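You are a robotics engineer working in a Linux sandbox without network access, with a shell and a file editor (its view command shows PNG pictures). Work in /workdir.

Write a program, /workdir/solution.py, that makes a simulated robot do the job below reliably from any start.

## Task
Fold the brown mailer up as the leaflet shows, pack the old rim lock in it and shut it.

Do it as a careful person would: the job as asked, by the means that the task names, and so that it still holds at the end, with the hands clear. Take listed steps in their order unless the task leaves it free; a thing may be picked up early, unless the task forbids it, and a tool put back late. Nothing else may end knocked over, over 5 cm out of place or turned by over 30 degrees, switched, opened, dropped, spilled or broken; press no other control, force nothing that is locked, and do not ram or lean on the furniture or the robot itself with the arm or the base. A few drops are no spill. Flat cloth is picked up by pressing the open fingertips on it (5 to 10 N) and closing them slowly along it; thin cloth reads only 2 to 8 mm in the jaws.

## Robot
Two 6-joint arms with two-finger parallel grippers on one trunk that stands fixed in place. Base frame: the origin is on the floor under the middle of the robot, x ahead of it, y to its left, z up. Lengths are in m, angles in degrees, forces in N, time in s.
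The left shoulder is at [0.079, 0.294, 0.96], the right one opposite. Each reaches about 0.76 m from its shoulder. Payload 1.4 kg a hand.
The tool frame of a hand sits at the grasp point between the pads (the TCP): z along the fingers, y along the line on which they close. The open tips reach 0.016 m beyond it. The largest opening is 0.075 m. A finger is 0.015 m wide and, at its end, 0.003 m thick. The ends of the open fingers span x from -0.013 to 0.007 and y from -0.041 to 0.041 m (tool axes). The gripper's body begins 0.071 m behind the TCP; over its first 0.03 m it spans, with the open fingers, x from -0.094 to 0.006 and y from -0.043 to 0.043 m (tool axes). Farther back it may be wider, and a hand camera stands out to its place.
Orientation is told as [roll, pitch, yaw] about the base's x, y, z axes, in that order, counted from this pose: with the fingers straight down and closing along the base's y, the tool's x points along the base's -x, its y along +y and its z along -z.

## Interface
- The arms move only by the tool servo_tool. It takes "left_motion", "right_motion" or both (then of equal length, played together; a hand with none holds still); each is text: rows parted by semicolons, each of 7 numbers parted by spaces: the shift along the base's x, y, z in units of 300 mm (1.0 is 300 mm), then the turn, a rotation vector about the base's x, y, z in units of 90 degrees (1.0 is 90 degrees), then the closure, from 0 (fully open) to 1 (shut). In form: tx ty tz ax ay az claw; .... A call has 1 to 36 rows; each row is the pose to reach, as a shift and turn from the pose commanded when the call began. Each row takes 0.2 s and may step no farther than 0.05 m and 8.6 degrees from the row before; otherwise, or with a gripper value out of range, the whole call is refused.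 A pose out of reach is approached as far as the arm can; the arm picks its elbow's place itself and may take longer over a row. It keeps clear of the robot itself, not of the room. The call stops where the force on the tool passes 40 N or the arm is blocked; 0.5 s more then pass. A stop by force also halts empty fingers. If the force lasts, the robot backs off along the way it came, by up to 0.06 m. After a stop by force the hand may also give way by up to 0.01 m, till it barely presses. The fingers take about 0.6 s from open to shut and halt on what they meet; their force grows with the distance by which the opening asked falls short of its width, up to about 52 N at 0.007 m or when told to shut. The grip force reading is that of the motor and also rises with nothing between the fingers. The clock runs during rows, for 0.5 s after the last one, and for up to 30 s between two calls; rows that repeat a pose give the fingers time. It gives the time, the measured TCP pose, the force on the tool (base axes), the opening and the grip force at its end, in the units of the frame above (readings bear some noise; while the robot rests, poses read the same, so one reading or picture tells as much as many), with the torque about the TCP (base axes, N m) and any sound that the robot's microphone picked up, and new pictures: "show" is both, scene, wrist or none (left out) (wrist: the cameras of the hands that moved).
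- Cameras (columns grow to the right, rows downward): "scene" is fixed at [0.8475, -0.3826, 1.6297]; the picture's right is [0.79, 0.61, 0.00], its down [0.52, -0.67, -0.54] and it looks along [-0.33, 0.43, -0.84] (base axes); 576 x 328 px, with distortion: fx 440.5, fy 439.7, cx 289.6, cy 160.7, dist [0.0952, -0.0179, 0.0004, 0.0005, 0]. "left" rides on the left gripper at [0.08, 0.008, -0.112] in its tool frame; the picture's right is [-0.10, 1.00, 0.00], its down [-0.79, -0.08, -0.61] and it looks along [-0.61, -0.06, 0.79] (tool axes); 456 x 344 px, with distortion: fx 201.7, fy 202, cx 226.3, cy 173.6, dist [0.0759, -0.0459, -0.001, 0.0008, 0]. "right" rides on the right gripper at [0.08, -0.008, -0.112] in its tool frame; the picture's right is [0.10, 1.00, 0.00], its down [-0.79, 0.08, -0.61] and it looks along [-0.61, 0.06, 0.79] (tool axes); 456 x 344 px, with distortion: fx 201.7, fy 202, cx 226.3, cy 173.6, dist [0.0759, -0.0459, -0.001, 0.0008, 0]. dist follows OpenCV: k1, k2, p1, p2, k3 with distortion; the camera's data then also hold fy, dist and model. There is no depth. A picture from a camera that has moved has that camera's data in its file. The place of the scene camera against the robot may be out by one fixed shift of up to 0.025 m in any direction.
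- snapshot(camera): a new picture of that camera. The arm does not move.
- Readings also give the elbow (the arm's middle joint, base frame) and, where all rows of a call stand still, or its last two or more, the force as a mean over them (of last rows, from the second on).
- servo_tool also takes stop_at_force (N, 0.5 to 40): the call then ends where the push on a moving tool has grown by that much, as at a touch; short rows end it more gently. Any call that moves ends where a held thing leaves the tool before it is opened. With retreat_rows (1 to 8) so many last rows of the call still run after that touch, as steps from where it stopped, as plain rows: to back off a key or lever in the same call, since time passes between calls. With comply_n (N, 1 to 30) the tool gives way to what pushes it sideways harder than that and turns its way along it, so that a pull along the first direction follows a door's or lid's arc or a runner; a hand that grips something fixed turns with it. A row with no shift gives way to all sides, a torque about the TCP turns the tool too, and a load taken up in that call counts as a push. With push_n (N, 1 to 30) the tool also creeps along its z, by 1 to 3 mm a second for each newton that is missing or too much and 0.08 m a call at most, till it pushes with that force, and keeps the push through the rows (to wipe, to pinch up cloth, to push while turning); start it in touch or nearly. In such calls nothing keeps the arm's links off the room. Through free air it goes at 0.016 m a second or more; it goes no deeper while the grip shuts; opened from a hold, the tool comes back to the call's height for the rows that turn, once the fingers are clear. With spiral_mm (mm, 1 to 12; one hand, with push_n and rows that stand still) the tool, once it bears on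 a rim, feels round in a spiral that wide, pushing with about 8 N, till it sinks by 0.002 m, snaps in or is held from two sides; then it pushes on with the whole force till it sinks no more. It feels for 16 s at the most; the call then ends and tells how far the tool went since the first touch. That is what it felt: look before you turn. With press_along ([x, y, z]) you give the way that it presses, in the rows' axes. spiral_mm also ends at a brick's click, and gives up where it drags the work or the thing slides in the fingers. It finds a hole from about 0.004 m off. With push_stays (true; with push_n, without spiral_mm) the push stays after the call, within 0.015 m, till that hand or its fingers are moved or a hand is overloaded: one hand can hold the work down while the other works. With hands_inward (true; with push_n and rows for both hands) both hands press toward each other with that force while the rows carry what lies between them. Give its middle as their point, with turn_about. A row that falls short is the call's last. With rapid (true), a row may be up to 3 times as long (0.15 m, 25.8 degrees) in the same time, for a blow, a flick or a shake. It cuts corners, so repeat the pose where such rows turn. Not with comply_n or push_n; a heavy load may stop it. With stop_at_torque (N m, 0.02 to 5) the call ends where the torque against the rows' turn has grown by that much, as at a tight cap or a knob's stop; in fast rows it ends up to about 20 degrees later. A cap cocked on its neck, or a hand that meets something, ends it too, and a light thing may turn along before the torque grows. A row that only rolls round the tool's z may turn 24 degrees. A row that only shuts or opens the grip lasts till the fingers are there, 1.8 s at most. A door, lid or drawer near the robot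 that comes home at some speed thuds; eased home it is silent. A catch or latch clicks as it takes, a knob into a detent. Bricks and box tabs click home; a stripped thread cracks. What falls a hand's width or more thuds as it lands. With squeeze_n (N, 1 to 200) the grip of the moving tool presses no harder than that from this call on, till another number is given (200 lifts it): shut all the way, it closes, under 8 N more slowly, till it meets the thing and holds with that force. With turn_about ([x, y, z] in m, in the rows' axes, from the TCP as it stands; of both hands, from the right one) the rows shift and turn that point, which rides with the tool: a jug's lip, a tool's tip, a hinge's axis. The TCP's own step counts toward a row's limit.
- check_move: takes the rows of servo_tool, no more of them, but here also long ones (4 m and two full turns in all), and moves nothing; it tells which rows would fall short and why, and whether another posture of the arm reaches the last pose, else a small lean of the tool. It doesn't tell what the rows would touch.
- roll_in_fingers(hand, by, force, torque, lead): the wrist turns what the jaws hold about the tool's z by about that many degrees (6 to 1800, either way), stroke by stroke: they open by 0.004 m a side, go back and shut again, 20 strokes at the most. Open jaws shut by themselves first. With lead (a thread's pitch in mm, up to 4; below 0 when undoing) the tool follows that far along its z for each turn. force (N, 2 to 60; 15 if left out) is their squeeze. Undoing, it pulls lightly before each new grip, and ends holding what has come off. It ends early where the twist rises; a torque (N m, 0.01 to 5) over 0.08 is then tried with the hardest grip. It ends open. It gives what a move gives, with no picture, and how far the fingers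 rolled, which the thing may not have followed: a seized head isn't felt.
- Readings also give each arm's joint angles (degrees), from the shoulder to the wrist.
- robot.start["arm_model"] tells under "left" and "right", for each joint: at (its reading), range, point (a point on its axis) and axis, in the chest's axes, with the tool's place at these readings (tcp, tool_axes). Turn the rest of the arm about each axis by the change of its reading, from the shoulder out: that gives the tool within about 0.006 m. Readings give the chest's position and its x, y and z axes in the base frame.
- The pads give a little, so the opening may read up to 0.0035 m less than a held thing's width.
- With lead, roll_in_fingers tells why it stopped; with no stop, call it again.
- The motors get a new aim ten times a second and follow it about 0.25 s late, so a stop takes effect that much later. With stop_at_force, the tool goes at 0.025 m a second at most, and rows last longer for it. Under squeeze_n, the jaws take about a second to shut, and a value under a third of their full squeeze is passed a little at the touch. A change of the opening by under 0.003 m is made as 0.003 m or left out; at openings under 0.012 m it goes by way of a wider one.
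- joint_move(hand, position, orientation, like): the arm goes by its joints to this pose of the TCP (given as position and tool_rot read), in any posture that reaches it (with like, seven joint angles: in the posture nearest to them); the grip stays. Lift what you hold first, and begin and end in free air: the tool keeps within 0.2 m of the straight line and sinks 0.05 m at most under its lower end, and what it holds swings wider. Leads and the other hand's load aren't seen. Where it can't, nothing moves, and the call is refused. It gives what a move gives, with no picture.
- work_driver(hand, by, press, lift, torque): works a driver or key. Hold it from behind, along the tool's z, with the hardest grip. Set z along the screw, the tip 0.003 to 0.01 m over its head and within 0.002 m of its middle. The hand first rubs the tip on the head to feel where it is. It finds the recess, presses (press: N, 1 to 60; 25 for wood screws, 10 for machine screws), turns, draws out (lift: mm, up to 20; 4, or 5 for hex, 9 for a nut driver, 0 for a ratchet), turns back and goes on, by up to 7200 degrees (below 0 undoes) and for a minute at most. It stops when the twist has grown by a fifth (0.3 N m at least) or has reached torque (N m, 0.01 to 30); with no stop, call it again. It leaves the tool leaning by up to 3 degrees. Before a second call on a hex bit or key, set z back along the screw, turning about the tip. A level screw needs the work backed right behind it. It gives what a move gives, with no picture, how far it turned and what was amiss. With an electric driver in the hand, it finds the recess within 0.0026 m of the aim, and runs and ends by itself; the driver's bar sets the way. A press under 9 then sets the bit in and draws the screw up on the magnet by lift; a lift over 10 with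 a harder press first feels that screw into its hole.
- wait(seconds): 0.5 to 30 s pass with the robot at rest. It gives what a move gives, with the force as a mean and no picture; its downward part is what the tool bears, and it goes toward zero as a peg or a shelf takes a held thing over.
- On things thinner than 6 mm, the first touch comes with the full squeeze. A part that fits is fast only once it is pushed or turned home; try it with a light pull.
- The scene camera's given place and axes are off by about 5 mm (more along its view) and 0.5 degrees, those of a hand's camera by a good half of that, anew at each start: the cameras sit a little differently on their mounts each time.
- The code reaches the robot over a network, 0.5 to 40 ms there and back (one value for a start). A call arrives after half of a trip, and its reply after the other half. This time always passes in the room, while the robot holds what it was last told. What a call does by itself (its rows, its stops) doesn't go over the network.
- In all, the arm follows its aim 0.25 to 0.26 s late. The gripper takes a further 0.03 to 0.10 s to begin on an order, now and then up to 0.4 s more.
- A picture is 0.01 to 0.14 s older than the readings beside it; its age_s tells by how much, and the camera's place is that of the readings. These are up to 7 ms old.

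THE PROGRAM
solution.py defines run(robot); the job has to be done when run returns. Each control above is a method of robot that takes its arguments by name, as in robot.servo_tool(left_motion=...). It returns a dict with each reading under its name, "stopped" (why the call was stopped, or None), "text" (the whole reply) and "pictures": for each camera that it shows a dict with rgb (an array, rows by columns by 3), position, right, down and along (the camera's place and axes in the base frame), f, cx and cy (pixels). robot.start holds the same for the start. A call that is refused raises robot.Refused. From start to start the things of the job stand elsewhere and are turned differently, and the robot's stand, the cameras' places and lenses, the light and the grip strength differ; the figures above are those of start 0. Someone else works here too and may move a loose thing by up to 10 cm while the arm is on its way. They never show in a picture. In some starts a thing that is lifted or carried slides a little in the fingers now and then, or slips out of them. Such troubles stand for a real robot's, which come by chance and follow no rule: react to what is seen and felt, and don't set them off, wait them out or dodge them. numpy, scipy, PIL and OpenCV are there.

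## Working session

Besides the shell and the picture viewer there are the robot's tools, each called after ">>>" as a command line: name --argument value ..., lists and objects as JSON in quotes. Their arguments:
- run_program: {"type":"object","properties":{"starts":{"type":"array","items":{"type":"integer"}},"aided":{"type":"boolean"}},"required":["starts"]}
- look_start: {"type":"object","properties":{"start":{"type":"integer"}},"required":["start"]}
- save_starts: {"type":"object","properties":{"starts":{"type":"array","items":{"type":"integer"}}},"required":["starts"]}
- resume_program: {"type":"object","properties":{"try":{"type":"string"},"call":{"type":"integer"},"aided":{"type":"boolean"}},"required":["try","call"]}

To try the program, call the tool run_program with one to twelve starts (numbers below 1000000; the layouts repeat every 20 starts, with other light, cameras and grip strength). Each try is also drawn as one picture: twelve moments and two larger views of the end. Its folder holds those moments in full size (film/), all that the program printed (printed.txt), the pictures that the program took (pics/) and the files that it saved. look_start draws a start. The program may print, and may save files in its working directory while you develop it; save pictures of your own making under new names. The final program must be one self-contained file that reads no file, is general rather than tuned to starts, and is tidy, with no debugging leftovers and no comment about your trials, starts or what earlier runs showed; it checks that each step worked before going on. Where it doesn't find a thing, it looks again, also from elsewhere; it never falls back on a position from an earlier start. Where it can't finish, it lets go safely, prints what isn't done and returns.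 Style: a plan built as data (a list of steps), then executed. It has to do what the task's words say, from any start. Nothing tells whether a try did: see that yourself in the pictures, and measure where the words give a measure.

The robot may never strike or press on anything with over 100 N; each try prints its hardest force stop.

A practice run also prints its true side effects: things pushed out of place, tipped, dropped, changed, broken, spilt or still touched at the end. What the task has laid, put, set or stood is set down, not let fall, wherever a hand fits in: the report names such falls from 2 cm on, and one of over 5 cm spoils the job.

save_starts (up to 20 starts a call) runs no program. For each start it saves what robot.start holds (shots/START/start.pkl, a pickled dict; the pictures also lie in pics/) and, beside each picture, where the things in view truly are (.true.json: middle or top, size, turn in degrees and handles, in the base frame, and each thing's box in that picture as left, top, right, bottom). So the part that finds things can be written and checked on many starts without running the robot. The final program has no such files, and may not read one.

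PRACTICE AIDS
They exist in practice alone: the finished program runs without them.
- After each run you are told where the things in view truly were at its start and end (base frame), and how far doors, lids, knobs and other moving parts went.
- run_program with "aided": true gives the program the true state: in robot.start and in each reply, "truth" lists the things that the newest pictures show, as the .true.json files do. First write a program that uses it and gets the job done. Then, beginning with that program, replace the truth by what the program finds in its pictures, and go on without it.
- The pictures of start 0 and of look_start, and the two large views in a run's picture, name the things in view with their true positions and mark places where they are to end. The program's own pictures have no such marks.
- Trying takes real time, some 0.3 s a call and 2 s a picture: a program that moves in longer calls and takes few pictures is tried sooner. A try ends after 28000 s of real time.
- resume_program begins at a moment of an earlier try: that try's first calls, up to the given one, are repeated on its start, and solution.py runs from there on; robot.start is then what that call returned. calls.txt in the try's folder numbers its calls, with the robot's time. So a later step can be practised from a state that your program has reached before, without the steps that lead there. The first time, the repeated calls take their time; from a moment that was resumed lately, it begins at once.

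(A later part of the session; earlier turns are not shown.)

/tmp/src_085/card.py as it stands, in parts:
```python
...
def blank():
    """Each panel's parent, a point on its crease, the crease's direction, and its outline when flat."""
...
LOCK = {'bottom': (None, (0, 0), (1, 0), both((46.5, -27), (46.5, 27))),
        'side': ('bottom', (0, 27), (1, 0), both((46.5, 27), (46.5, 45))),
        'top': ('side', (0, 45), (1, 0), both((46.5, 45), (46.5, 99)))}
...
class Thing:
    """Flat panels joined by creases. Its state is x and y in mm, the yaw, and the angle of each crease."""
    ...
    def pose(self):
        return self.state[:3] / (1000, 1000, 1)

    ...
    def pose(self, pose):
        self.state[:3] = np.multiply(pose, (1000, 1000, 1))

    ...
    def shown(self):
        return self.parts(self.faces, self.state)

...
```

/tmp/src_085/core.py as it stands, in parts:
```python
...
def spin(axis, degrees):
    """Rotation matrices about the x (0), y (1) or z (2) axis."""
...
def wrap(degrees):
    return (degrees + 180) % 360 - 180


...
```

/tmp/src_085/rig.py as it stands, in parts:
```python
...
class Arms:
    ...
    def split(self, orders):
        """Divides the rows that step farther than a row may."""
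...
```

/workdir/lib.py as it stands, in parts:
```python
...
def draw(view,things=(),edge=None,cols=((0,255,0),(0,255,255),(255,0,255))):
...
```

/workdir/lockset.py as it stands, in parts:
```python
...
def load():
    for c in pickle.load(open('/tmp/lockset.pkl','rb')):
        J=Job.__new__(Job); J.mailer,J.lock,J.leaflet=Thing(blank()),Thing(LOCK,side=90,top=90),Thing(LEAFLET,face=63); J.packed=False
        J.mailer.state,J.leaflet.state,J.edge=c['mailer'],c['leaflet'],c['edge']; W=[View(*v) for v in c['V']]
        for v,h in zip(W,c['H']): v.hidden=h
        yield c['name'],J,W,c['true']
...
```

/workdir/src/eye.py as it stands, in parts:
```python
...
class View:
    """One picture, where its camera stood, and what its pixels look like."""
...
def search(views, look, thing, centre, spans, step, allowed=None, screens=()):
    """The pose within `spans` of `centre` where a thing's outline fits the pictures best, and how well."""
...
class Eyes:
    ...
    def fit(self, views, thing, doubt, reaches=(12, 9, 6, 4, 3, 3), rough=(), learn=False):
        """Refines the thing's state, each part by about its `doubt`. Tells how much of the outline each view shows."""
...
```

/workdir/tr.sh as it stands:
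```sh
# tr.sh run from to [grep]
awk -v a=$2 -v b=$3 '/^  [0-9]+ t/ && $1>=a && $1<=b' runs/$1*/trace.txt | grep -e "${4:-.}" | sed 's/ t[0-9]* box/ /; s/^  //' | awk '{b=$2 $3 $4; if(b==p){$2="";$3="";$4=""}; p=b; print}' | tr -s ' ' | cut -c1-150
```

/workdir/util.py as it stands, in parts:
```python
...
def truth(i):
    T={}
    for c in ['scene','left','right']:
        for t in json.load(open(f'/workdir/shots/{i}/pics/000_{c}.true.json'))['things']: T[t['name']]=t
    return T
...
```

>>> run_program --starts '[34,35]'

```text
start 34: the program ran to its end; ended at 1104 s after 719 calls; force stops 0; side effects: none; picture: runs/087_start34/film.png
truly, at the start (base frame, m): brown mailer middle [0.35, 0.228, 0.741], turned -24.0 degrees; old rim lock middle [0.609, -0.003, 0.75], turned -24.0 degrees; brown mailer inside top [0.351, 0.232, 0.743], turned -24.0 degrees; brown mailer left outer wall middle [0.247, 0.274, 0.741], turned to -0.0 degrees (shut 90.0, open 0.0); brown mailer left wall top middle [0.222, 0.286, 0.741], turned to -0.0 degrees (shut 90.0, open 0.0); brown mailer left back ear middle [0.282, 0.338, 0.741], turned to 0.0 degrees (shut 90.0, open 0.0); brown mailer left inner wall middle [0.198, 0.296, 0.741], turned to 0.0 degrees (shut 90.0, open 0.0); brown mailer left front ear middle [0.223, 0.206, 0.741], turned to -0.0 degrees (shut 90.0, open 0.0); brown mailer back wall middle [0.38, 0.296, 0.741], turned to -0.0 degrees (shut 90.0, open 0.0); brown mailer left lid wing middle [0.324, 0.4, 0.741], turned to 0.0 degrees (shut 90.0, open 0.0); brown mailer front wall middle [0.32, 0.162, 0.741], turned to 0.0 degrees (shut 90.0, open 0.0); brown mailer lid middle [0.409, 0.361, 0.741], turned to -0.0 degrees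 (shut 90.0, open 0.0); brown mailer tuck flap middle [0.437, 0.423, 0.741], turned to -0.0 degrees (shut 90.0, open 0.0); brown mailer right back ear middle [0.476, 0.251, 0.741], turned to 0.0 degrees (shut 90.0, open 0.0); brown mailer right outer wall middle [0.452, 0.182, 0.741], turned to -0.0 degrees (shut 90.0, open 0.0); brown mailer right lid wing middle [0.495, 0.323, 0.741], turned to 0.0 degrees (shut 90.0, open 0.0)
truly, at the end (base frame, m): brown mailer left wall top middle [0.382, 0.081, 0.79], turned to 86.5 degrees (shut 90.0, open 0.0); brown mailer left lid wing middle [0.389, 0.087, 0.78], turned to 93.2 degrees (shut 90.0, open 0.0); brown mailer left outer wall middle [0.38, 0.078, 0.766], turned to 89.4 degrees (shut 90.0, open 0.0); brown mailer left inner wall middle [0.385, 0.084, 0.767], turned to 92.7 degrees (shut 90.0, open 0.0); brown mailer lid middle [0.431, 0.151, 0.796], turned to 80.7 degrees (shut 90.0, open 0.0); brown mailer back wall middle [0.392, 0.179, 0.766], turned to 91.0 degrees (shut 90.0, open 0.0); brown mailer tuck flap middle [0.47, 0.123, 0.783], turned to 97.5 degrees (shut 90.0, open 0.0); brown mailer front wall middle [0.472, 0.121, 0.765], turned to 90.0 degrees (shut 90.0, open 0.0); brown mailer right wall top middle [0.482, 0.219, 0.789], turned to 93.9 degrees (shut 90.0, open 0.0); brown mailer right outer wall middle [0.484, 0.222, 0.766], turned to 89.4 degrees (shut 90.0, open 0.0); mailer leaflet middle [0.554, 0.511, 0.873], turned -60.0 degrees
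truly, parts that move: brown mailer left outer wall turns from 90 (shut) to 0 (open) degrees: -0 at the start, -2.7 to 90.1 on the way, 89.4 at the end; brown mailer left wall top turns from 90 (shut) to 0 (open) degrees: -0 at the start, -0 to 92.9 on the way, 86.5 at the end; brown mailer left back ear turns from 90 (shut) to 0 (open) degrees: 0 at the start, -77.8 to 137.5 on the way, 89.4 at the end; brown mailer left inner wall turns from 90 (shut) to 0 (open) degrees: 0 at the start, 0 to 112.4 on the way, 92.7 at the end; brown mailer left front ear turns from 90 (shut) to 0 (open) degrees: -0 at the start, -0 to 153.3 on the way, 89.4 at the end; brown mailer back wall turns from 90 (shut) to 0 (open) degrees: -0 at the start, -0 to 160.4 on the way, 91 at the end; brown mailer left lid wing turns from 90 (shut) to 0 (open) degrees: 0 at the start, 0 to 157.3 on the way, 93.2 at the end; brown mailer front wall turns from 90 (shut) to 0 (open) degrees: 0 at the start, 0 to 120.8 on the way, 90 at the end
pack the lock: the lock has moved
The lock is packed and the mailer is shut.

start 35: the program ran to its end; ended at 1012 s after 684 calls; force stops 0; side effects: none; picture: runs/087_start35/film.png
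truly, at the start (base frame, m): brown mailer middle [0.252, 0.246, 0.741], turned -14.0 degrees; old rim lock middle [0.59, 0.274, 0.75], turned -154.0 degrees; brown mailer inside top [0.253, 0.25, 0.743], turned -14.0 degrees; brown mailer back wall middle [0.27, 0.317, 0.741], turned to -0.0 degrees (shut 90.0, open 0.0); brown mailer lid middle [0.288, 0.387, 0.741], turned to -0.0 degrees (shut 90.0, open 0.0); brown mailer right lid wing middle [0.379, 0.365, 0.741], turned to 0.0 degrees (shut 90.0, open 0.0); brown mailer right back ear middle [0.373, 0.29, 0.741], turned to 0.0 degrees (shut 90.0, open 0.0); brown mailer tuck flap middle [0.305, 0.453, 0.741], turned to -0.0 degrees (shut 90.0, open 0.0); brown mailer left lid wing middle [0.197, 0.411, 0.741], turned to 0.0 degrees (shut 90.0, open 0.0); brown mailer left back ear middle [0.167, 0.342, 0.741], turned to 0.0 degrees (shut 90.0, open 0.0); brown mailer right outer wall middle [0.361, 0.218, 0.741], turned to -0.0 degrees (shut 90.0, open 0.0); brown mailer right wall top middle [0.388, 0.212, 0.741], turned to 0.0 degrees (shut 90.0, open 0.0); brown mailer left outer wall middle [0.143, 0.274, 0.741], turned to -0.0 degrees (shut 90.0, open 0.0); brown mailer right inner wall middle [0.413, 0.205, 0.741], turned to 0.0 degrees (shut 90.0, open 0.0); brown mailer front wall middle [0.234, 0.175, 0.741], turned to 0.0 degrees (shut 90.0, open 0.0); brown mailer left wall top middle [0.116, 0.28, 0.741], turned to -0.0 degrees (shut 90.0, open 0.0)
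truly, at the end (base frame, m): brown mailer inside top [0.383, 0.19, 0.743], turned 61.0 degrees; brown mailer right wall top middle [0.428, 0.262, 0.789], turned to 93.8 degrees (shut 90.0, open 0.0); brown mailer right lid wing middle [0.424, 0.256, 0.77], turned to 88.6 degrees (shut 90.0, open 0.0); brown mailer left wall top middle [0.344, 0.114, 0.789], turned to 94.0 degrees (shut 90.0, open 0.0); brown mailer back wall middle [0.343, 0.212, 0.766], turned to 91.5 degrees (shut 90.0, open 0.0); brown mailer lid middle [0.386, 0.188, 0.787], turned to 91.3 degrees (shut 90.0, open 0.0); brown mailer right outer wall middle [0.43, 0.265, 0.766], turned to 89.4 degrees (shut 90.0, open 0.0); brown mailer right inner wall middle [0.426, 0.259, 0.766], turned to 85.3 degrees (shut 90.0, open 0.0); brown mailer left outer wall middle [0.343, 0.111, 0.766], turned to 89.4 degrees (shut 90.0, open 0.0); brown mailer left lid wing middle [0.349, 0.122, 0.77], turned to 93.2 degrees (shut 90.0, open 0.0); brown mailer left inner wall middle [0.346, 0.117, 0.766], turned to 85.1 degrees (shut 90.0, open 0.0); brown mailer front wall middle [0.43, 0.164, 0.765], turned to 89.0 degrees (shut 90.0, open 0.0); mailer leaflet middle [0.365, 0.635, 0.873], turned -19.0 degrees
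truly, parts that move: brown mailer back wall turns from 90 (shut) to 0 (open) degrees: -0 at the start, -0 to 161.1 on the way, 91.5 at the end; brown mailer lid turns from 90 (shut) to 0 (open) degrees: -0 at the start, -43.1 to 91.3 on the way, 91.3 at the end; brown mailer right lid wing turns from 90 (shut) to 0 (open) degrees: 0 at the start, -0.3 to 144.4 on the way, 88.6 at the end; brown mailer right back ear turns from 90 (shut) to 0 (open) degrees: 0 at the start, -78.9 to 146.9 on the way, 89.4 at the end; brown mailer tuck flap turns from 90 (shut) to 0 (open) degrees: -0 at the start, -0 to 129.6 on the way, 88.2 at the end; brown mailer left lid wing turns from 90 (shut) to 0 (open) degrees: 0 at the start, -1.5 to 160.1 on the way, 93.2 at the end; brown mailer left back ear turns from 90 (shut) to 0 (open) degrees: 0 at the start, -78.9 to 144.6 on the way, 89.4 at the end; brown mailer right outer wall turns from 90 (shut) to 0 (open) degrees: -0 at the start, -1 to 90.5 on the way, 89.4 at the end
The lock is packed and the mailer is shut.
```

View /workdir/runs/087_start34/film.png

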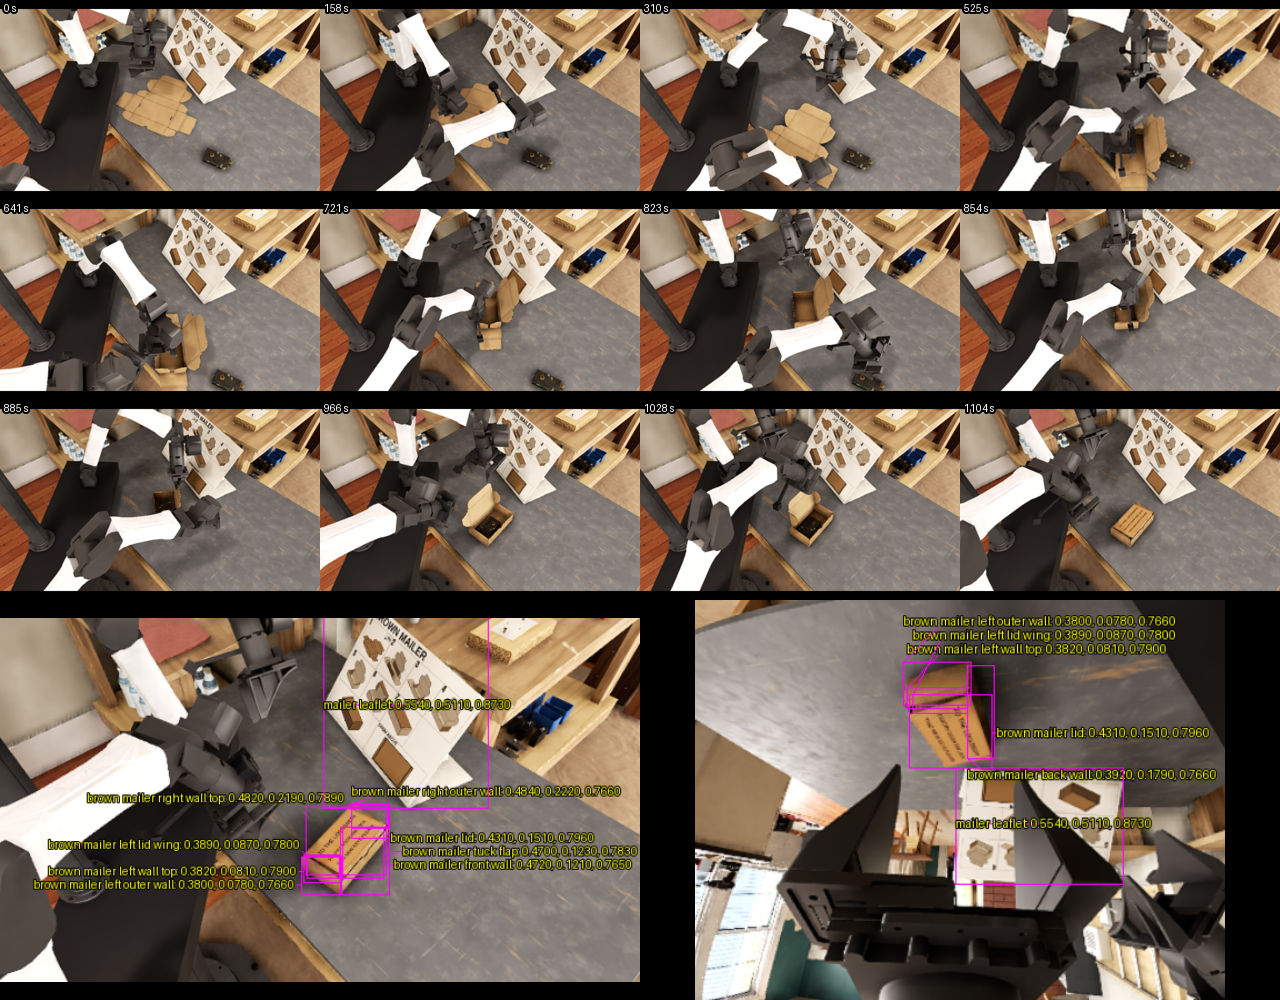

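```bash
cd /workdir; ls runs/087_start34 runs/087_start34/film; tail -40 runs/087_start34/calls.txt | cut -c1-200; cat runs/087_start34/printed.txt
```

```text
runs/087_start34:
calls.txt
film
film.png
pics
printed.txt
solution.py

runs/087_start34/film:
00_0s.png
01_158s.png
02_310s.png
03_525s.png
04_641s.png
05_721s.png
06_823s.png
07_854s.png
08_885s.png
09_966s.png
10_1028s.png
11_1104s.png
680 1068.1 s servo_tool
681 1068.9 s servo_tool
682 1070.2 s servo_tool
683 1070.9 s servo_tool
684 1071.6 s servo_tool
685 1072.4 s servo_tool
686 1073.2 s servo_tool
687 1074.3 s servo_tool
688 1075.1 s servo_tool
689 1075.8 s servo_tool
690 1076.5 s servo_tool
691 1077.5 s servo_tool
692 1078.2 s servo_tool
693 1079.0 s servo_tool
694 1079.7 s servo_tool
695 1080.4 s servo_tool
696 1081.5 s servo_tool
697 1082.3 s servo_tool
698 1083.0 s servo_tool
699 1083.8 s servo_tool
700 1084.5 s servo_tool
701 1085.4 s servo_tool
702 1086.2 s servo_tool
703 1086.9 s servo_tool
704 1087.6 s servo_tool
705 1088.4 s servo_tool
706 1089.3 s servo_tool
707 1090.0 s servo_tool
708 1090.8 s servo_tool
709 1091.5 s servo_tool
710 1092.2 s servo_tool
711 1094.4 s servo_tool
712 1095.7 s servo_tool
713 1097.0 s servo_tool
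714 1098.8 s servo_tool
715 1100.7 s servo_tool
716 1103.7 s servo_tool
717 1103.7 s snapshot
718 1103.7 s snapshot
719 1103.8 s snapshot
pack the lock: the lock has moved
The lock is packed and the mailer is shut.
```

```bash
cd /workdir; ls runs/087_start34/pics | grep png | tail -32 | tr '\n' ' '; python - <<'E'
import cv2,numpy as np
ims=[]
for n in ('09_966s','10_1028s','11_1104s'):
    a=cv2.imread('runs/087_start34/film/%s.png'%n); h,w=a.shape[:2]
    c=a[int(.42*h):int(.8*h),int(.42*w):int(.66*w)]; ims.append(cv2.resize(c,(440,390),interpolation=cv2.INTER_CUBIC))
cv2.imwrite('/tmp/v.png',np.hstack(ims))
E
```

```text
580_right.png 581_scene.png 613_left.png 614_right.png 615_scene.png 617_left.png 618_right.png 619_scene.png 630_left.png 631_right.png 632_scene.png 634_left.png 635_right.png 636_scene.png 642_left.png 643_right.png 644_scene.png 680_left.png 681_right.png 682_scene.png 685_left.png 686_right.png 687_scene.png 700_left.png 701_right.png 702_scene.png 705_left.png 706_right.png 707_scene.png 749_left.png 750_right.png 751_scene.png 
```

View /tmp/v.png

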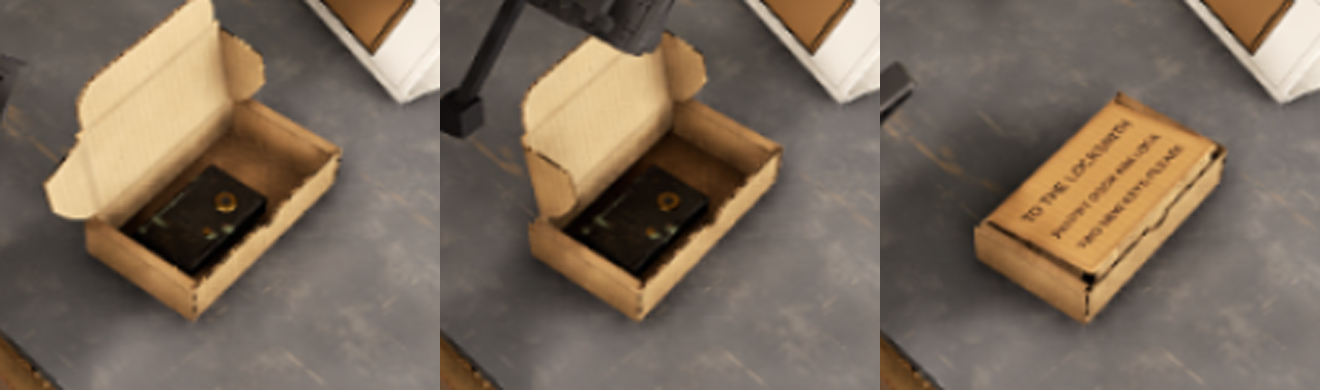

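```bash
cd /workdir; ls runs/087_start34/pics | grep png | tail -62 | head -32| tr '\n' ' '; awk '$1>=490 && $1<=560' runs/087_start34/calls.txt | awk '{printf "%s:%s%s ",$1,$2,substr($4,1,2)}'
```

```text
521_right.png 522_scene.png 524_left.png 525_right.png 526_scene.png 535_left.png 536_right.png 537_scene.png 538_left.png 539_right.png 540_scene.png 541_left.png 542_right.png 543_scene.png 545_left.png 546_right.png 547_scene.png 553_left.png 554_right.png 555_scene.png 562_left.png 563_right.png 564_scene.png 566_left.png 567_right.png 568_scene.png 571_left.png 572_right.png 573_scene.png 579_left.png 580_right.png 581_scene.png 490:819.5sn 491:823.2se 492:823.2sn 493:823.2sn 494:823.3sn 495:824.7se 496:825.5se 497:827.2se 498:827.9se 499:828.7se 500:830.4se 501:833.4se 502:836.3se 503:836.3sn 504:836.4sn 505:836.4sn 506:837.5sn 507:837.5sn 508:837.5sn 509:837.6sn 510:837.6sn 511:837.7sn 512:841.6se 513:841.6sn 514:841.7sn 515:841.7sn 516:844.4se 517:845.8se 518:846.6se 519:848.1se 520:854.1se 521:854.1sn 522:854.2sn 523:854.2sn 524:856.0se 525:856.7se 526:857.5se 527:860.1se 528:861.0se 529:862.4se 530:862.4sn 531:862.4sn 532:862.5sn 533:866.1se 534:866.1sn 535:866.2sn 536:866.2sn 537:870.5se 538:873.7se 539:873.7sn 540:873.7sn 541:873.8sn 542:876.3se 543:877.4se 544:880.7se 545:881.8se 546:884.8se 547:884.8sn 548:884.8sn 549:884.9sn 550:887.2se 551:889.2se 552:889.9se 553:890.6se 554:891.4se 555:892.1se 556:893.0se 557:894.0se 558:894.7se 559:895.4se 560:896.2se 
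```

```bash
cd /workdir; python - <<'E'
import cv2,numpy as np
P='runs/087_start34/pics/'
def r(n): 
    a=cv2.imread(P+n+'.png'); a=((a/255.)**.7*255).astype(np.uint8); return cv2.resize(a,(456,344)) if 'scene' not in n else cv2.resize(a[90:300,190:470],(456,344))
cv2.imwrite('/tmp/v.png',np.vstack([np.hstack([r(n) for n in row]) for row in (('525_right','546_right','554_right'),('562_left','563_right','564_scene'),('571_left','572_right','573_scene'))]))
E
```

```text
(no output)
```

View /tmp/v.png

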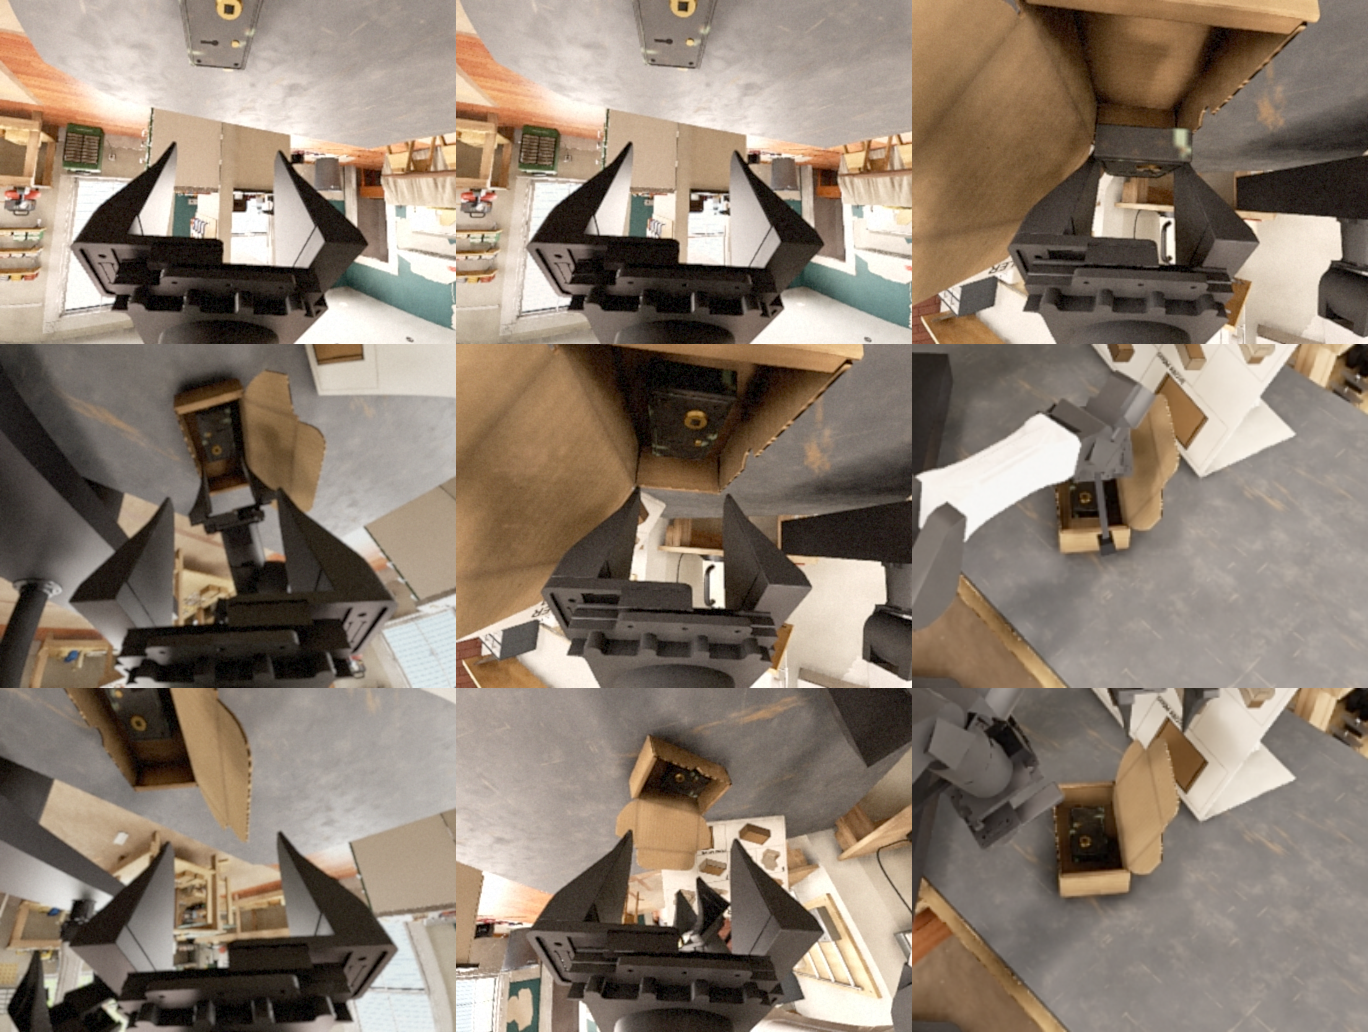

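```bash
cd /workdir; python - <<'E'
import cv2,numpy as np
P='runs/087_start34/pics/'
def r(n): 
    a=cv2.imread(P+n+'.png'); a=((a/255.)**.7*255).astype(np.uint8); return cv2.resize(a[110:280,190:420],(345,255),interpolation=cv2.INTER_CUBIC)
cv2.imwrite('/tmp/v.png',np.vstack([np.hstack([r('%d_scene'%n) for n in row]) for row in ((581,615,619,632),(636,644,682,687))]))
E
awk '$1>=548 && $1<=660' runs/087_start34/calls.txt | awk '{printf "%s:%s%s ",$1,$2,substr($4,1,2)}'
```

```text
548:884.8sn 549:884.9sn 550:887.2se 551:889.2se 552:889.9se 553:890.6se 554:891.4se 555:892.1se 556:893.0se 557:894.0se 558:894.7se 559:895.4se 560:896.2se 561:896.9se 562:897.8se 563:898.6se 564:899.3se 565:900.0se 566:900.8se 567:901.5se 568:902.2se 569:903.0se 570:903.7se 571:904.5se 572:905.2se 573:905.9se 574:912.7se 575:915.0se 576:918.0se 577:918.9se 578:920.9se 579:922.2se 580:925.6se 581:925.6sn 582:925.6sn 583:925.7sn 584:939.0se 585:939.0sn 586:939.0sn 587:939.1sn 588:941.3se 589:942.0se 590:945.3se 591:946.2se 592:953.6se 593:954.3se 594:955.0se 595:956.2se 596:957.3se 597:961.2se 598:961.2sn 599:961.2sn 600:961.3sn 601:965.5se 602:965.5sn 603:965.5sn 604:965.6sn 605:968.2se 606:969.3se 607:972.0se 608:973.2se 609:976.1se 610:976.1sn 611:976.2sn 612:976.2sn 613:978.7se 614:980.6se 615:981.4se 616:982.1se 617:982.8se 618:983.6se 619:984.6se 620:985.3se 621:986.3se 622:987.1se 623:987.8se 624:988.8se 625:989.5se 626:990.5se 627:991.2se 628:991.9se 629:992.7se 630:993.5se 631:994.4se 632:995.2se 633:995.9se 634:996.6se 635:997.4se 636:998.2se 637:998.9se 638:999.7se 639:1000.4se 640:1001.1se 641:1007.9se 642:1010.4se 643:1013.4se 644:1014.3se 645:1015.9se 646:1017.2se 647:1020.2se 648:1020.2sn 649:1020.2sn 650:1020.3sn 651:1024.8se 652:1027.7se 653:1027.7sn 654:1027.8sn 655:1027.8sn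 656:1030.1se 657:1031.4se 658:1036.4se 659:1037.1se 660:1037.8se 
```

View /tmp/v.png

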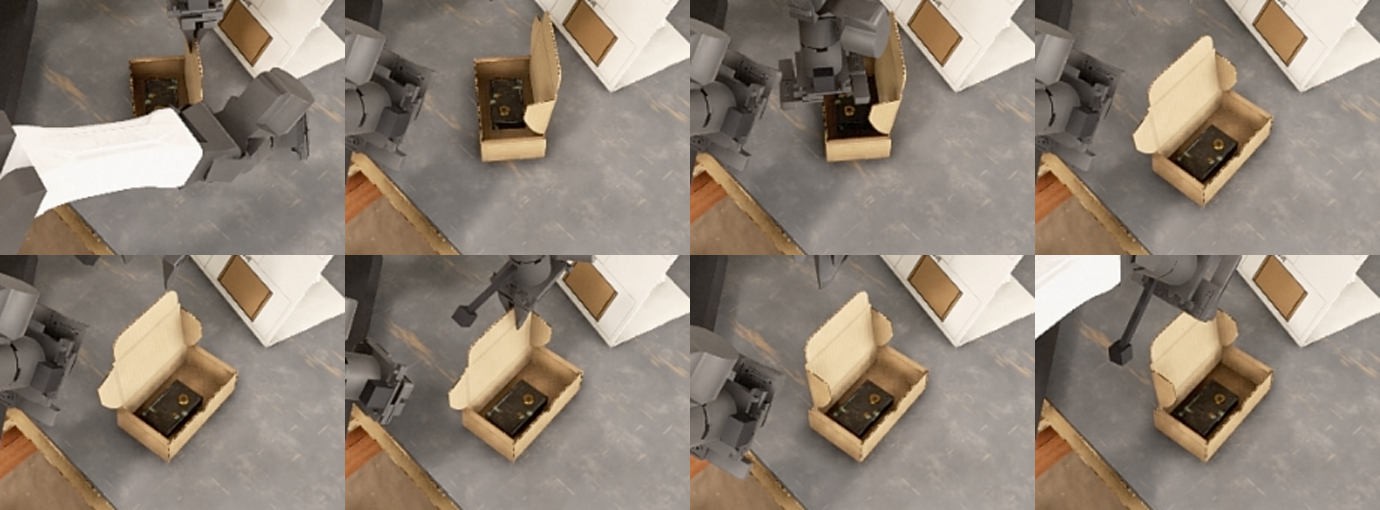

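```bash
cd /workdir; cat lib.py | head -60; cat runs/087_start34/pics/632_scene.json | head -c 900
```

```text
import util,time,pickle,sys
from util import truth,start,save,grid
for f in ('core','rig','card','eye','plan','moves','job'): exec(compile(open('/workdir/src/%s.py'%f).read(),'/workdir/src/%s.py'%f,'exec'))
class R:
    def __init__(s,st): s.start=st
def draw(view,things=(),edge=None,cols=((0,255,0),(0,255,255),(255,0,255))):
    im=view.picture['rgb'].copy(); im[view.hidden>0]=im[view.hidden>0]*[.6,.6,.6]+[0,0,50]
    for t,c in zip(things,cols):
        for f in t.shown():
            p=view.project(f)
            if np.isfinite(p).all(): cv2.polylines(im,[(16*p.clip(-9999,9999)).astype(np.int32)],True,c,1,cv2.LINE_AA,4)
    if edge is not None:
        P=np.array([[*(edge[:2]*edge[2]+t*np.array([-edge[1],edge[0]])),TABLE] for t in np.arange(-.8,.8,.02)])
        for p in view.project(P):
            if np.isfinite(p).all() and abs(p).max()<999: cv2.circle(im,tuple(p.round().astype(int).tolist()),1,(255,0,0),-1)
    return im
def revive(run,n):
    import glob
    d=pickle.load(open(glob.glob('/workdir/runs/%s*/m%d.pkl'%(run,n))[0],'rb')); J=Job(R(d['start']))
    J.arms.__dict__.update(d['arms']); J.arms.aim={h:Way(**a) for h,a in d['aim'].items()}; J.eyes.__dict__.update(d['eyes']); J.edge=d['edge']; J.packed=d['packed']; J.crowded=d.get('crowded'); J.surveyed=True
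    for t,st in zip((J.mailer,J.lock,J.leaflet),d['things']): t.state=st
    return J,d
np.set_printoptions(precision=1,suppress=True,linewidth=160)
{"position": [0.404, -0.432, 1.6697], "right": [0.9995, 0.0329, 0.0], "down": [0.0255, -0.7738, -0.633], "along": [-0.0208, 0.6326, -0.7742], "f": 440.5, "cx": 289.6, "cy": 160.7, "fy": 439.7, "dist": [0.0952, -0.0179, 0.0004, 0.0005, 0], "model": "radial", "age_s": 0.055}
```

```bash
cd /workdir; cat > a_.py <<'E'
from lib import *
import json
P='runs/087_start34/pics/'
def V(n):
    d=json.load(open(P+'%d_scene.json'%n)); d['rgb']=cv2.imread(P+'%d_scene.png'%n)[...,::-1].copy(); return View('scene',d,None,np.zeros(12))
class E(Eyes):
    def __init__(s): s.errors=np.zeros((3,12)); s.sureness=np.eye(36)*1e4
ims=[]
for n,yaw,w in ((573,-90,0),(615,-90,1),(632,55,1),(682,55,2)):
    v=V(n); m=Thing(blank())
    for k in m.panels:
        if k not in('base','lid','tuck') and 'wing' not in k: m[k]=90
    m['lid']=-9 if w else -21
    if w: m['right wing']=90
    if w>1: m['left wing']=90
    m.pose=search([v],'brown',m,(0.43,0.17,yaw),(0.1,0.1,40),0.015)[0]; E().fit([v],m,np.r_[10,10,4,np.full(len(m.panels),.01)])
    l=Thing(LOCK,side=90,top=90); l.pose,sc=search([v],'bright',l,m.pose,(0.04,0.025,15),0.0025,None,m.shown()[1:])
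    print(n,m.pose.round(3),spin(2,-m.pose[2])@(l.state[:3]-m.state[:3]),sc)
    ims.append(cv2.resize(draw(v,[m,l])[130:280,230:390],None,fx=2.2,fy=2.2))
cv2.imwrite('/tmp/v.png',np.hstack(ims)[...,::-1])
E
python a_.py
```

```text
573 [  0.4   0.2 -84.7] [-18.2  -0.8  -1.6] 0.18831070731667912
615 [  0.4   0.2 -82.4] [-18.2  -0.1  -3.8] 0.23782917369495737
632 [ 0.4  0.2 50.9] [-2.5  7.  -1.1] 0.15576598620173907
682 [ 0.4  0.2 51.6] [-14.4   2.    0. ] 0.16911447809097616
```

View /tmp/v.png

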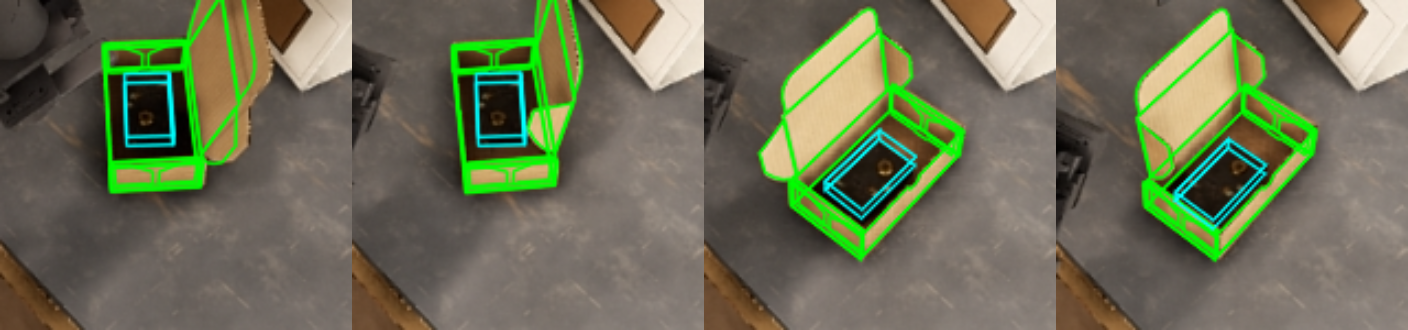

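```bash
cd /workdir; cat lockset.py; cat > a_.py <<'E'
from lib import *
import glob
for f in sorted(glob.glob('runs/0[78]*/m*.pkl'),key=lambda f:(f.split('/')[1],int(f.split('/m')[1][:-4]))):
    d=pickle.load(open(f,'rb'))
    if d.get('packed') and 'old rim lock' in d['T']:
        m,l=d['T']['brown mailer'],d['T']['old rim lock']
        print(f,(spin(2,-m['yaw'])@(np.array(l['centre'])-m['centre']))*1000,wrap(l['yaw']-m['yaw']))
E
python a_.py; python -c "
from util import *
print(truth(14)['old rim lock'])"
```

```text
from lib import *
import glob,json,os
from PIL import Image
from locks import revive2
def build():
  out=[]
  for d in sorted(glob.glob('runs/07[2-9]*')+glob.glob('runs/0[89]*')+glob.glob('runs/1*')):
    if not os.path.exists(d+'/log.pkl') or not os.path.exists(d+'/m0.pkl'): continue
    log=pickle.load(open(d+'/log.pkl','rb')); snaps=[int(l.split()[0]) for l in open(d+'/calls.txt') if 'snapshot' in l]
    fs=sorted(glob.glob(d+'/pics/*png'),key=lambda f:int(os.path.basename(f).split('_')[0]))[3:]
    txt=open(d+'/out.txt').read(); at=[(int(a),np.array([int(x)/1e3,int(y)/1e3,float(w)]),int(z)) for a,x,y,z,w in re.findall(r'(\d+) lock at \((-?\d+) (-?\d+) (\d+)\) (\S+)',txt)]
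    ms=[int(m.split('/m')[-1][:-4]) for m in glob.glob(d+'/m*.pkl')]
    for f in sorted(glob.glob(d+'/looks/*L.jpg')):
        n=int(f[-9:-5]); lg=[r for r in log if r['calls'] and r['calls'][-1][1]<=n]
        if Image.open(f).size[0]<1400 or n<30 or not lg or n-2 not in snaps: continue
        later=[r for r in log if r['calls'] and r['calls'][-1][1]>n]
        J,D=revive2(d,max(m for m in ms if m<=n)); J.mailer.state=lg[-1]['after']; J.eyes.errors=(later or lg[-1:])[0]['errors']; J.edge=lg[-1]['edge']; J.leaflet.state=lg[-1]['leaflet']
        t=[a for a in at if a[0]<=n][-1]
        if t[2]>760: continue
        V=[]
        if not all(n-2+k in snaps and cam in fs[snaps.index(n-2+k)] for k,cam in enumerate(CAMERAS)): continue
        for k,cam in enumerate(CAMERAS):
            g=fs[snaps.index(n-2+k)]; p=json.load(open(g[:-3]+'json')); p['rgb']=np.array(Image.open(g).convert('RGB')); assert cam in g
            V.append((cam,p,J.eyes.mounts.get(cam),J.eyes.errors[k]))
        W=[View(*v) for v in V]; P={}
        for v in W[:2]: tool=v.stand[1]@v.mount[1].T; P[v.camera]=(v.stand[0]-tool@v.mount[0],tool,75)
        H=[]
        for v in W:
            cl=[lattice((-60,155),(-430,430),(803,857),count=6)]
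            for a in SIDE: cl+=solids(a,*P[a])[5*(a==v.camera):]
            H.append(cv2.dilate(v.hulls(cl),np.ones((9,9),np.uint8)))
        off=(lg[-1]['after'][:3]/[1e3,1e3,1]-lg[-1]['true'])*[1,1,0]
        out.append(dict(name=d[5:].replace('_start','.')+':%d'%n,V=V,H=H,true=t[1]+off,mailer=J.mailer.state,leaflet=J.leaflet.state,edge=J.edge))
  pickle.dump(out,open('/tmp/lockset.pkl','wb')); print(len(out))
def load():
    for c in pickle.load(open('/tmp/lockset.pkl','rb')):
        J=Job.__new__(Job); J.mailer,J.lock,J.leaflet=Thing(blank()),Thing(LOCK,side=90,top=90),Thing(LEAFLET,face=63); J.packed=False
        J.mailer.state,J.leaflet.state,J.edge=c['mailer'],c['leaflet'],c['edge']; W=[View(*v) for v in c['V']]
        for v,h in zip(W,c['H']): v.hidden=h
        yield c['name'],J,W,c['true']
def err(p,t): return np.r_[(p-t)[:2]*1000,(p[2]-t[2]+90)%180-90]
def test(spot):
    rng=np.random.default_rng(0); E=[]; bad=[]; no=[]; t0=time.time()
    for name,J,W,t in load():
        J.lock.pose=t+rng.normal(0,1,3)*(.008,.008,5); ok=spot(J,W); e=err(J.lock.pose,t)
        if not ok: no.append(name); continue
        E.append(e)
        if np.hypot(*e[:2])>14 or abs(e[2])>10: bad.append('%s%s'%(name,e.round().astype(int).tolist()))
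    E=np.array(E); print(len(E),'pos',np.percentile(np.hypot(E[:,0],E[:,1]),[50,90]),'yaw',np.percentile(abs(E[:,2]),[50,90]),'t%.0f'%(time.time()-t0)); print('BAD',len(bad),' '.join(bad).replace(', ',',')); print('NO',len(no),' '.join(no))
if __name__=='__main__':
    build(); test(lambda J,W:J.spot_lock(W,J.lock.pose,NEARBY))
runs/072_start2/m491.pkl [-2.9 -1.2 12. ] -180.0
runs/072_start2/m518.pkl [ -2.2 -12.2  12. ] -179.0
runs/072_start2/m542.pkl [ -2.2 -15.1  12. ] -180.0
runs/072_start2/m580.pkl [ -2.6 -11.4  12. ] -180.0
runs/072_start2/m612.pkl [ -2.5 -12.3  12. ] -180.0
runs/072_start9/m521.pkl [-4.8  1.4 12. ] -178.0
runs/072_start9/m545.pkl [ -3.5 -10.   12. ] -177.0
runs/072_start9/m569.pkl [ -2.2 -16.5  12. ] -178.0
runs/072_start9/m586.pkl [ -2.2 -16.5  12. ] -178.0
runs/072_start9/m629.pkl [ -1.8 -16.9  12. ] -178.0
runs/072_start9/m669.pkl [ -1.8 -16.9  12. ] -178.0
runs/072_start9/m711.pkl [ -4.  -16.7  12. ] -178.0
runs/072_start9/m753.pkl [ -4.  -16.7  12. ] -178.0
runs/073_start0/m533.pkl [14.5  1.  12. ] 2.0
runs/073_start0/m561.pkl [15.1  2.3 12. ] 3.0
runs/073_start0/m589.pkl [15.1  2.3 12. ] 3.0
runs/073_start0/m609.pkl [14.4 19.7 12. ] 0.0
runs/073_start0/m623.pkl [14.4 19.7 12. ] 0.0
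runs/073_start0/m637.pkl [14.4 19.7 12. ] 0.0
runs/073_start0/m651.pkl [14.4 19.7 12. ] 0.0
runs/073_start0/m692.pkl [14.6 19.5 12. ] 0.0
runs/073_start9/m476.pkl [-2.2  2.3 12. ] -178.0
runs/073_start9/m500.pkl [-2.2 -2.3 12. ] -178.0
runs/073_start9/m525.pkl [-1.7 -5.4 12. ] -178.0
runs/073_start9/m540.pkl [-2.1 -4.5 12. ] -178.0
runs/074_start0/m589.pkl [15.1  2.3 12. ] 3.0
runs/074_start0/m613.pkl [15.3 20.1 12. ] 0.0
runs/074_start0/m656.pkl [14.1 17.5 12. ] 0.0
runs/074_start0/m699.pkl [14.1 17.5 12. ] 0.0
runs/074_start0/m725.pkl [13.8 19.9 12. ] 0.0
runs/074_start0/m738.pkl [13.8 19.9 12. ] 0.0
runs/074_start0/m764.pkl [14.1 20.4 12. ] 0.0
runs/074_start0/m782.pkl [10.6 -8.3 12. ] -2.0
runs/075_start0/m589.pkl [15.1  2.3 12. ] 3.0
runs/075_start0/m636.pkl [14.7  1.7 12. ] 3.0
runs/075_start0/m676.pkl [14.1 -2.  12. ] 3.0
runs/076_start0/m589.pkl [15.1  2.3 12. ] 3.0
runs/076_start0/m639.pkl [14.7 19.8 12. ] 0.0
runs/076_start0/m687.pkl [ 17.  -17.9  12. ] 1.0
runs/077_start0/m589.pkl [15.1  2.3 12. ] 3.0
runs/077_start0/m610.pkl [17.3 10.  12. ] -2.0
runs/077_start0/m661.pkl [13.8 20.  12. ] 0.0
runs/078_start0/m589.pkl [15.1  2.3 12. ] 3.0
runs/078_start0/m639.pkl [14.9  3.1 12. ] 3.0
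runs/078_start0/m692.pkl [-10.3   3.3  12. ] -20.0
runs/079_start0/m589.pkl [15.1  2.3 12. ] 3.0
runs/079_start0/m638.pkl [14.9  3.1 12. ] 3.0
runs/080_start23/m578.pkl [ 1.  -0.2 12. ] 178.0
runs/080_start23/m629.pkl [ 0.8 -3.1 12. ] 178.0
runs/080_start23/m660.pkl [ 0.6 -4.4 12. ] 179.0
runs/080_start23/m680.pkl [ 0.6 -4.4 12. ] 179.0
runs/080_start27/m499.pkl [-6.7  0.5 12. ] 179.0
runs/080_start27/m527.pkl [-6.4 -2.7 12. ] -180.0
runs/080_start27/m577.pkl [-6.1 -3.6 12. ] -180.0
runs/080_start27/m608.pkl [-5.4 -4.4 12. ] -180.0
runs/080_start27/m628.pkl [-6.1 -3.5 12. ] -180.0
runs/081_start21/m439.pkl [ 5. -1. 12.] -3.0
runs/081_start21/m467.pkl [  0.8 -11.   12. ] -7.0
runs/081_start21/m514.pkl [ 1.4 -9.9 12. ] -6.0
runs/081_start21/m552.pkl [  0. -11.  12.] -7.0
runs/081_start25/m392.pkl [ 9.1  1.5 12. ] -3.0
runs/081_start25/m416.pkl [ 9.1  2.5 12. ] -3.0
runs/081_start25/m467.pkl [ 9.4 -0.7 12. ] -1.0
runs/081_start25/m497.pkl [ 9.  -1.9 12. ] -1.0
runs/081_start25/m516.pkl [ 9. -2. 12.] -1.0
runs/085_start24/m537.pkl [12.9  1.7 12. ] -2.0
runs/085_start24/m563.pkl [13.  -3.1 12. ] -1.0
runs/085_start24/m591.pkl [13.3 -4.1 12. ] -1.0
runs/085_start24/m632.pkl [13.4 -3.8 12. ] 0.0
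runs/085_start28/m487.pkl [-0.9 -1.1 12. ] -180.0
runs/085_start28/m513.pkl [-1.  -0.1 12. ] -180.0
runs/085_start28/m543.pkl [-0.8 -2.1 12. ] -179.0
runs/085_start28/m585.pkl [-0.6 -4.1 12. ] -178.0
runs/085_start28/m628.pkl [-1.8 -5.1 12. ] -179.0
runs/085_start28/m643.pkl [-1.8 -5.1 12. ] -179.0
runs/085_start30/m479.pkl [-12.    0.4  12. ] 179.0
runs/085_start30/m491.pkl [-12.    0.4  12. ] 179.0
runs/085_start30/m506.pkl [-12.    0.4  12. ] 179.0
runs/085_start30/m521.pkl [-12.    0.4  12. ] 179.0
runs/085_start30/m536.pkl [-12.    0.4  12. ] 179.0
runs/085_start31/m480.pkl [ 2.2  0.2 12. ] -179.0
runs/085_start31/m531.pkl [ 1.9  1.2 12. ] -177.0
runs/085_start31/m559.pkl [ 1.9  1.2 12. ] -177.0
runs/085_start31/m588.pkl [ 2.   0.2 12. ] -176.0
runs/085_start31/m629.pkl [ 2.1  0.9 12. ] -176.0
runs/085_start33/m947.pkl [-8.   0.7 12. ] -180.0
runs/085_start33/m997.pkl [-8.9 -4.3 12. ] 179.0
runs/085_start33/m1026.pkl [-9.6 -8.5 12. ] -180.0
runs/085_start33/m1067.pkl [-9.8 -8.8 12. ] 179.0
{'name': 'old rim lock', 'centre': [0.609, -0.003, 0.75], 'size': [0.105, 0.056, 0.02], 'yaw': -24.0, 'tilt': 0, 'foot_top_z': [0.74, 0.76], 'box': [361, 234, 386, 263]}
```

```bash
cd /workdir; bash tr.sh 081_start21 439 470 | cut -c1-170; bash tr.sh 085_start33 947 1030 | grep -B1 -A1 -E "lock at| > |carried" | cut -c1-170 | head -50
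```

```text
440 (344 308 90) |l(26 71 210) e(0 0 -1) w75 
444 (385 298 83) |l(25 118 125) e(2 2 -1) w75 
445 |l(26 93 125) e(1 -1 -1) w75
446 (369 305 90) |l(27 60 129) e(-2 -13 3) w2 li=-5
447 |l(29 60 129) e(0 -14 3) w2
448 (368 305 90) |r(-137 133 163) e(0 0 -3) w0 
452 |r(-91 108 104) e(-2 0 -2) w0
453 (371 306 91) |r(-48 38 111) e(6 8 5) w0 |l(29 59 129) e(0 -16 3) w2 ba=90 lw=155
454 |r(-48 36 110) e(6 6 4) w0 lw=152
455 |r(-49 34 108) e(5 4 2) w0 lw=150
456 |r(-50 31 108) e(4 2 2) w0 lw=145
457 |r(-51 30 108) e(3 0 2) w0
458 |r(-51 30 108) e(3 1 2) w0 lw=143
459 (370 306 91) |r(-142 25 189) e(0 0 -2) w0 |l(29 59 129) e(0 -16 3) w2 lw=82
460 |r(-205 89 256) e(1 -1 0) w74
461 |l(28 57 130) e(-1 -2 1) w2
462 |l(28 57 130) e(-1 -2 1) w74 li=-12
463 |l(29 97 210) e(-1 1 -1) w74
464 |l(-16 74 274) e(0 1 0) w74
468 |l(26 -52 90) e(0 -1 0) w74
```

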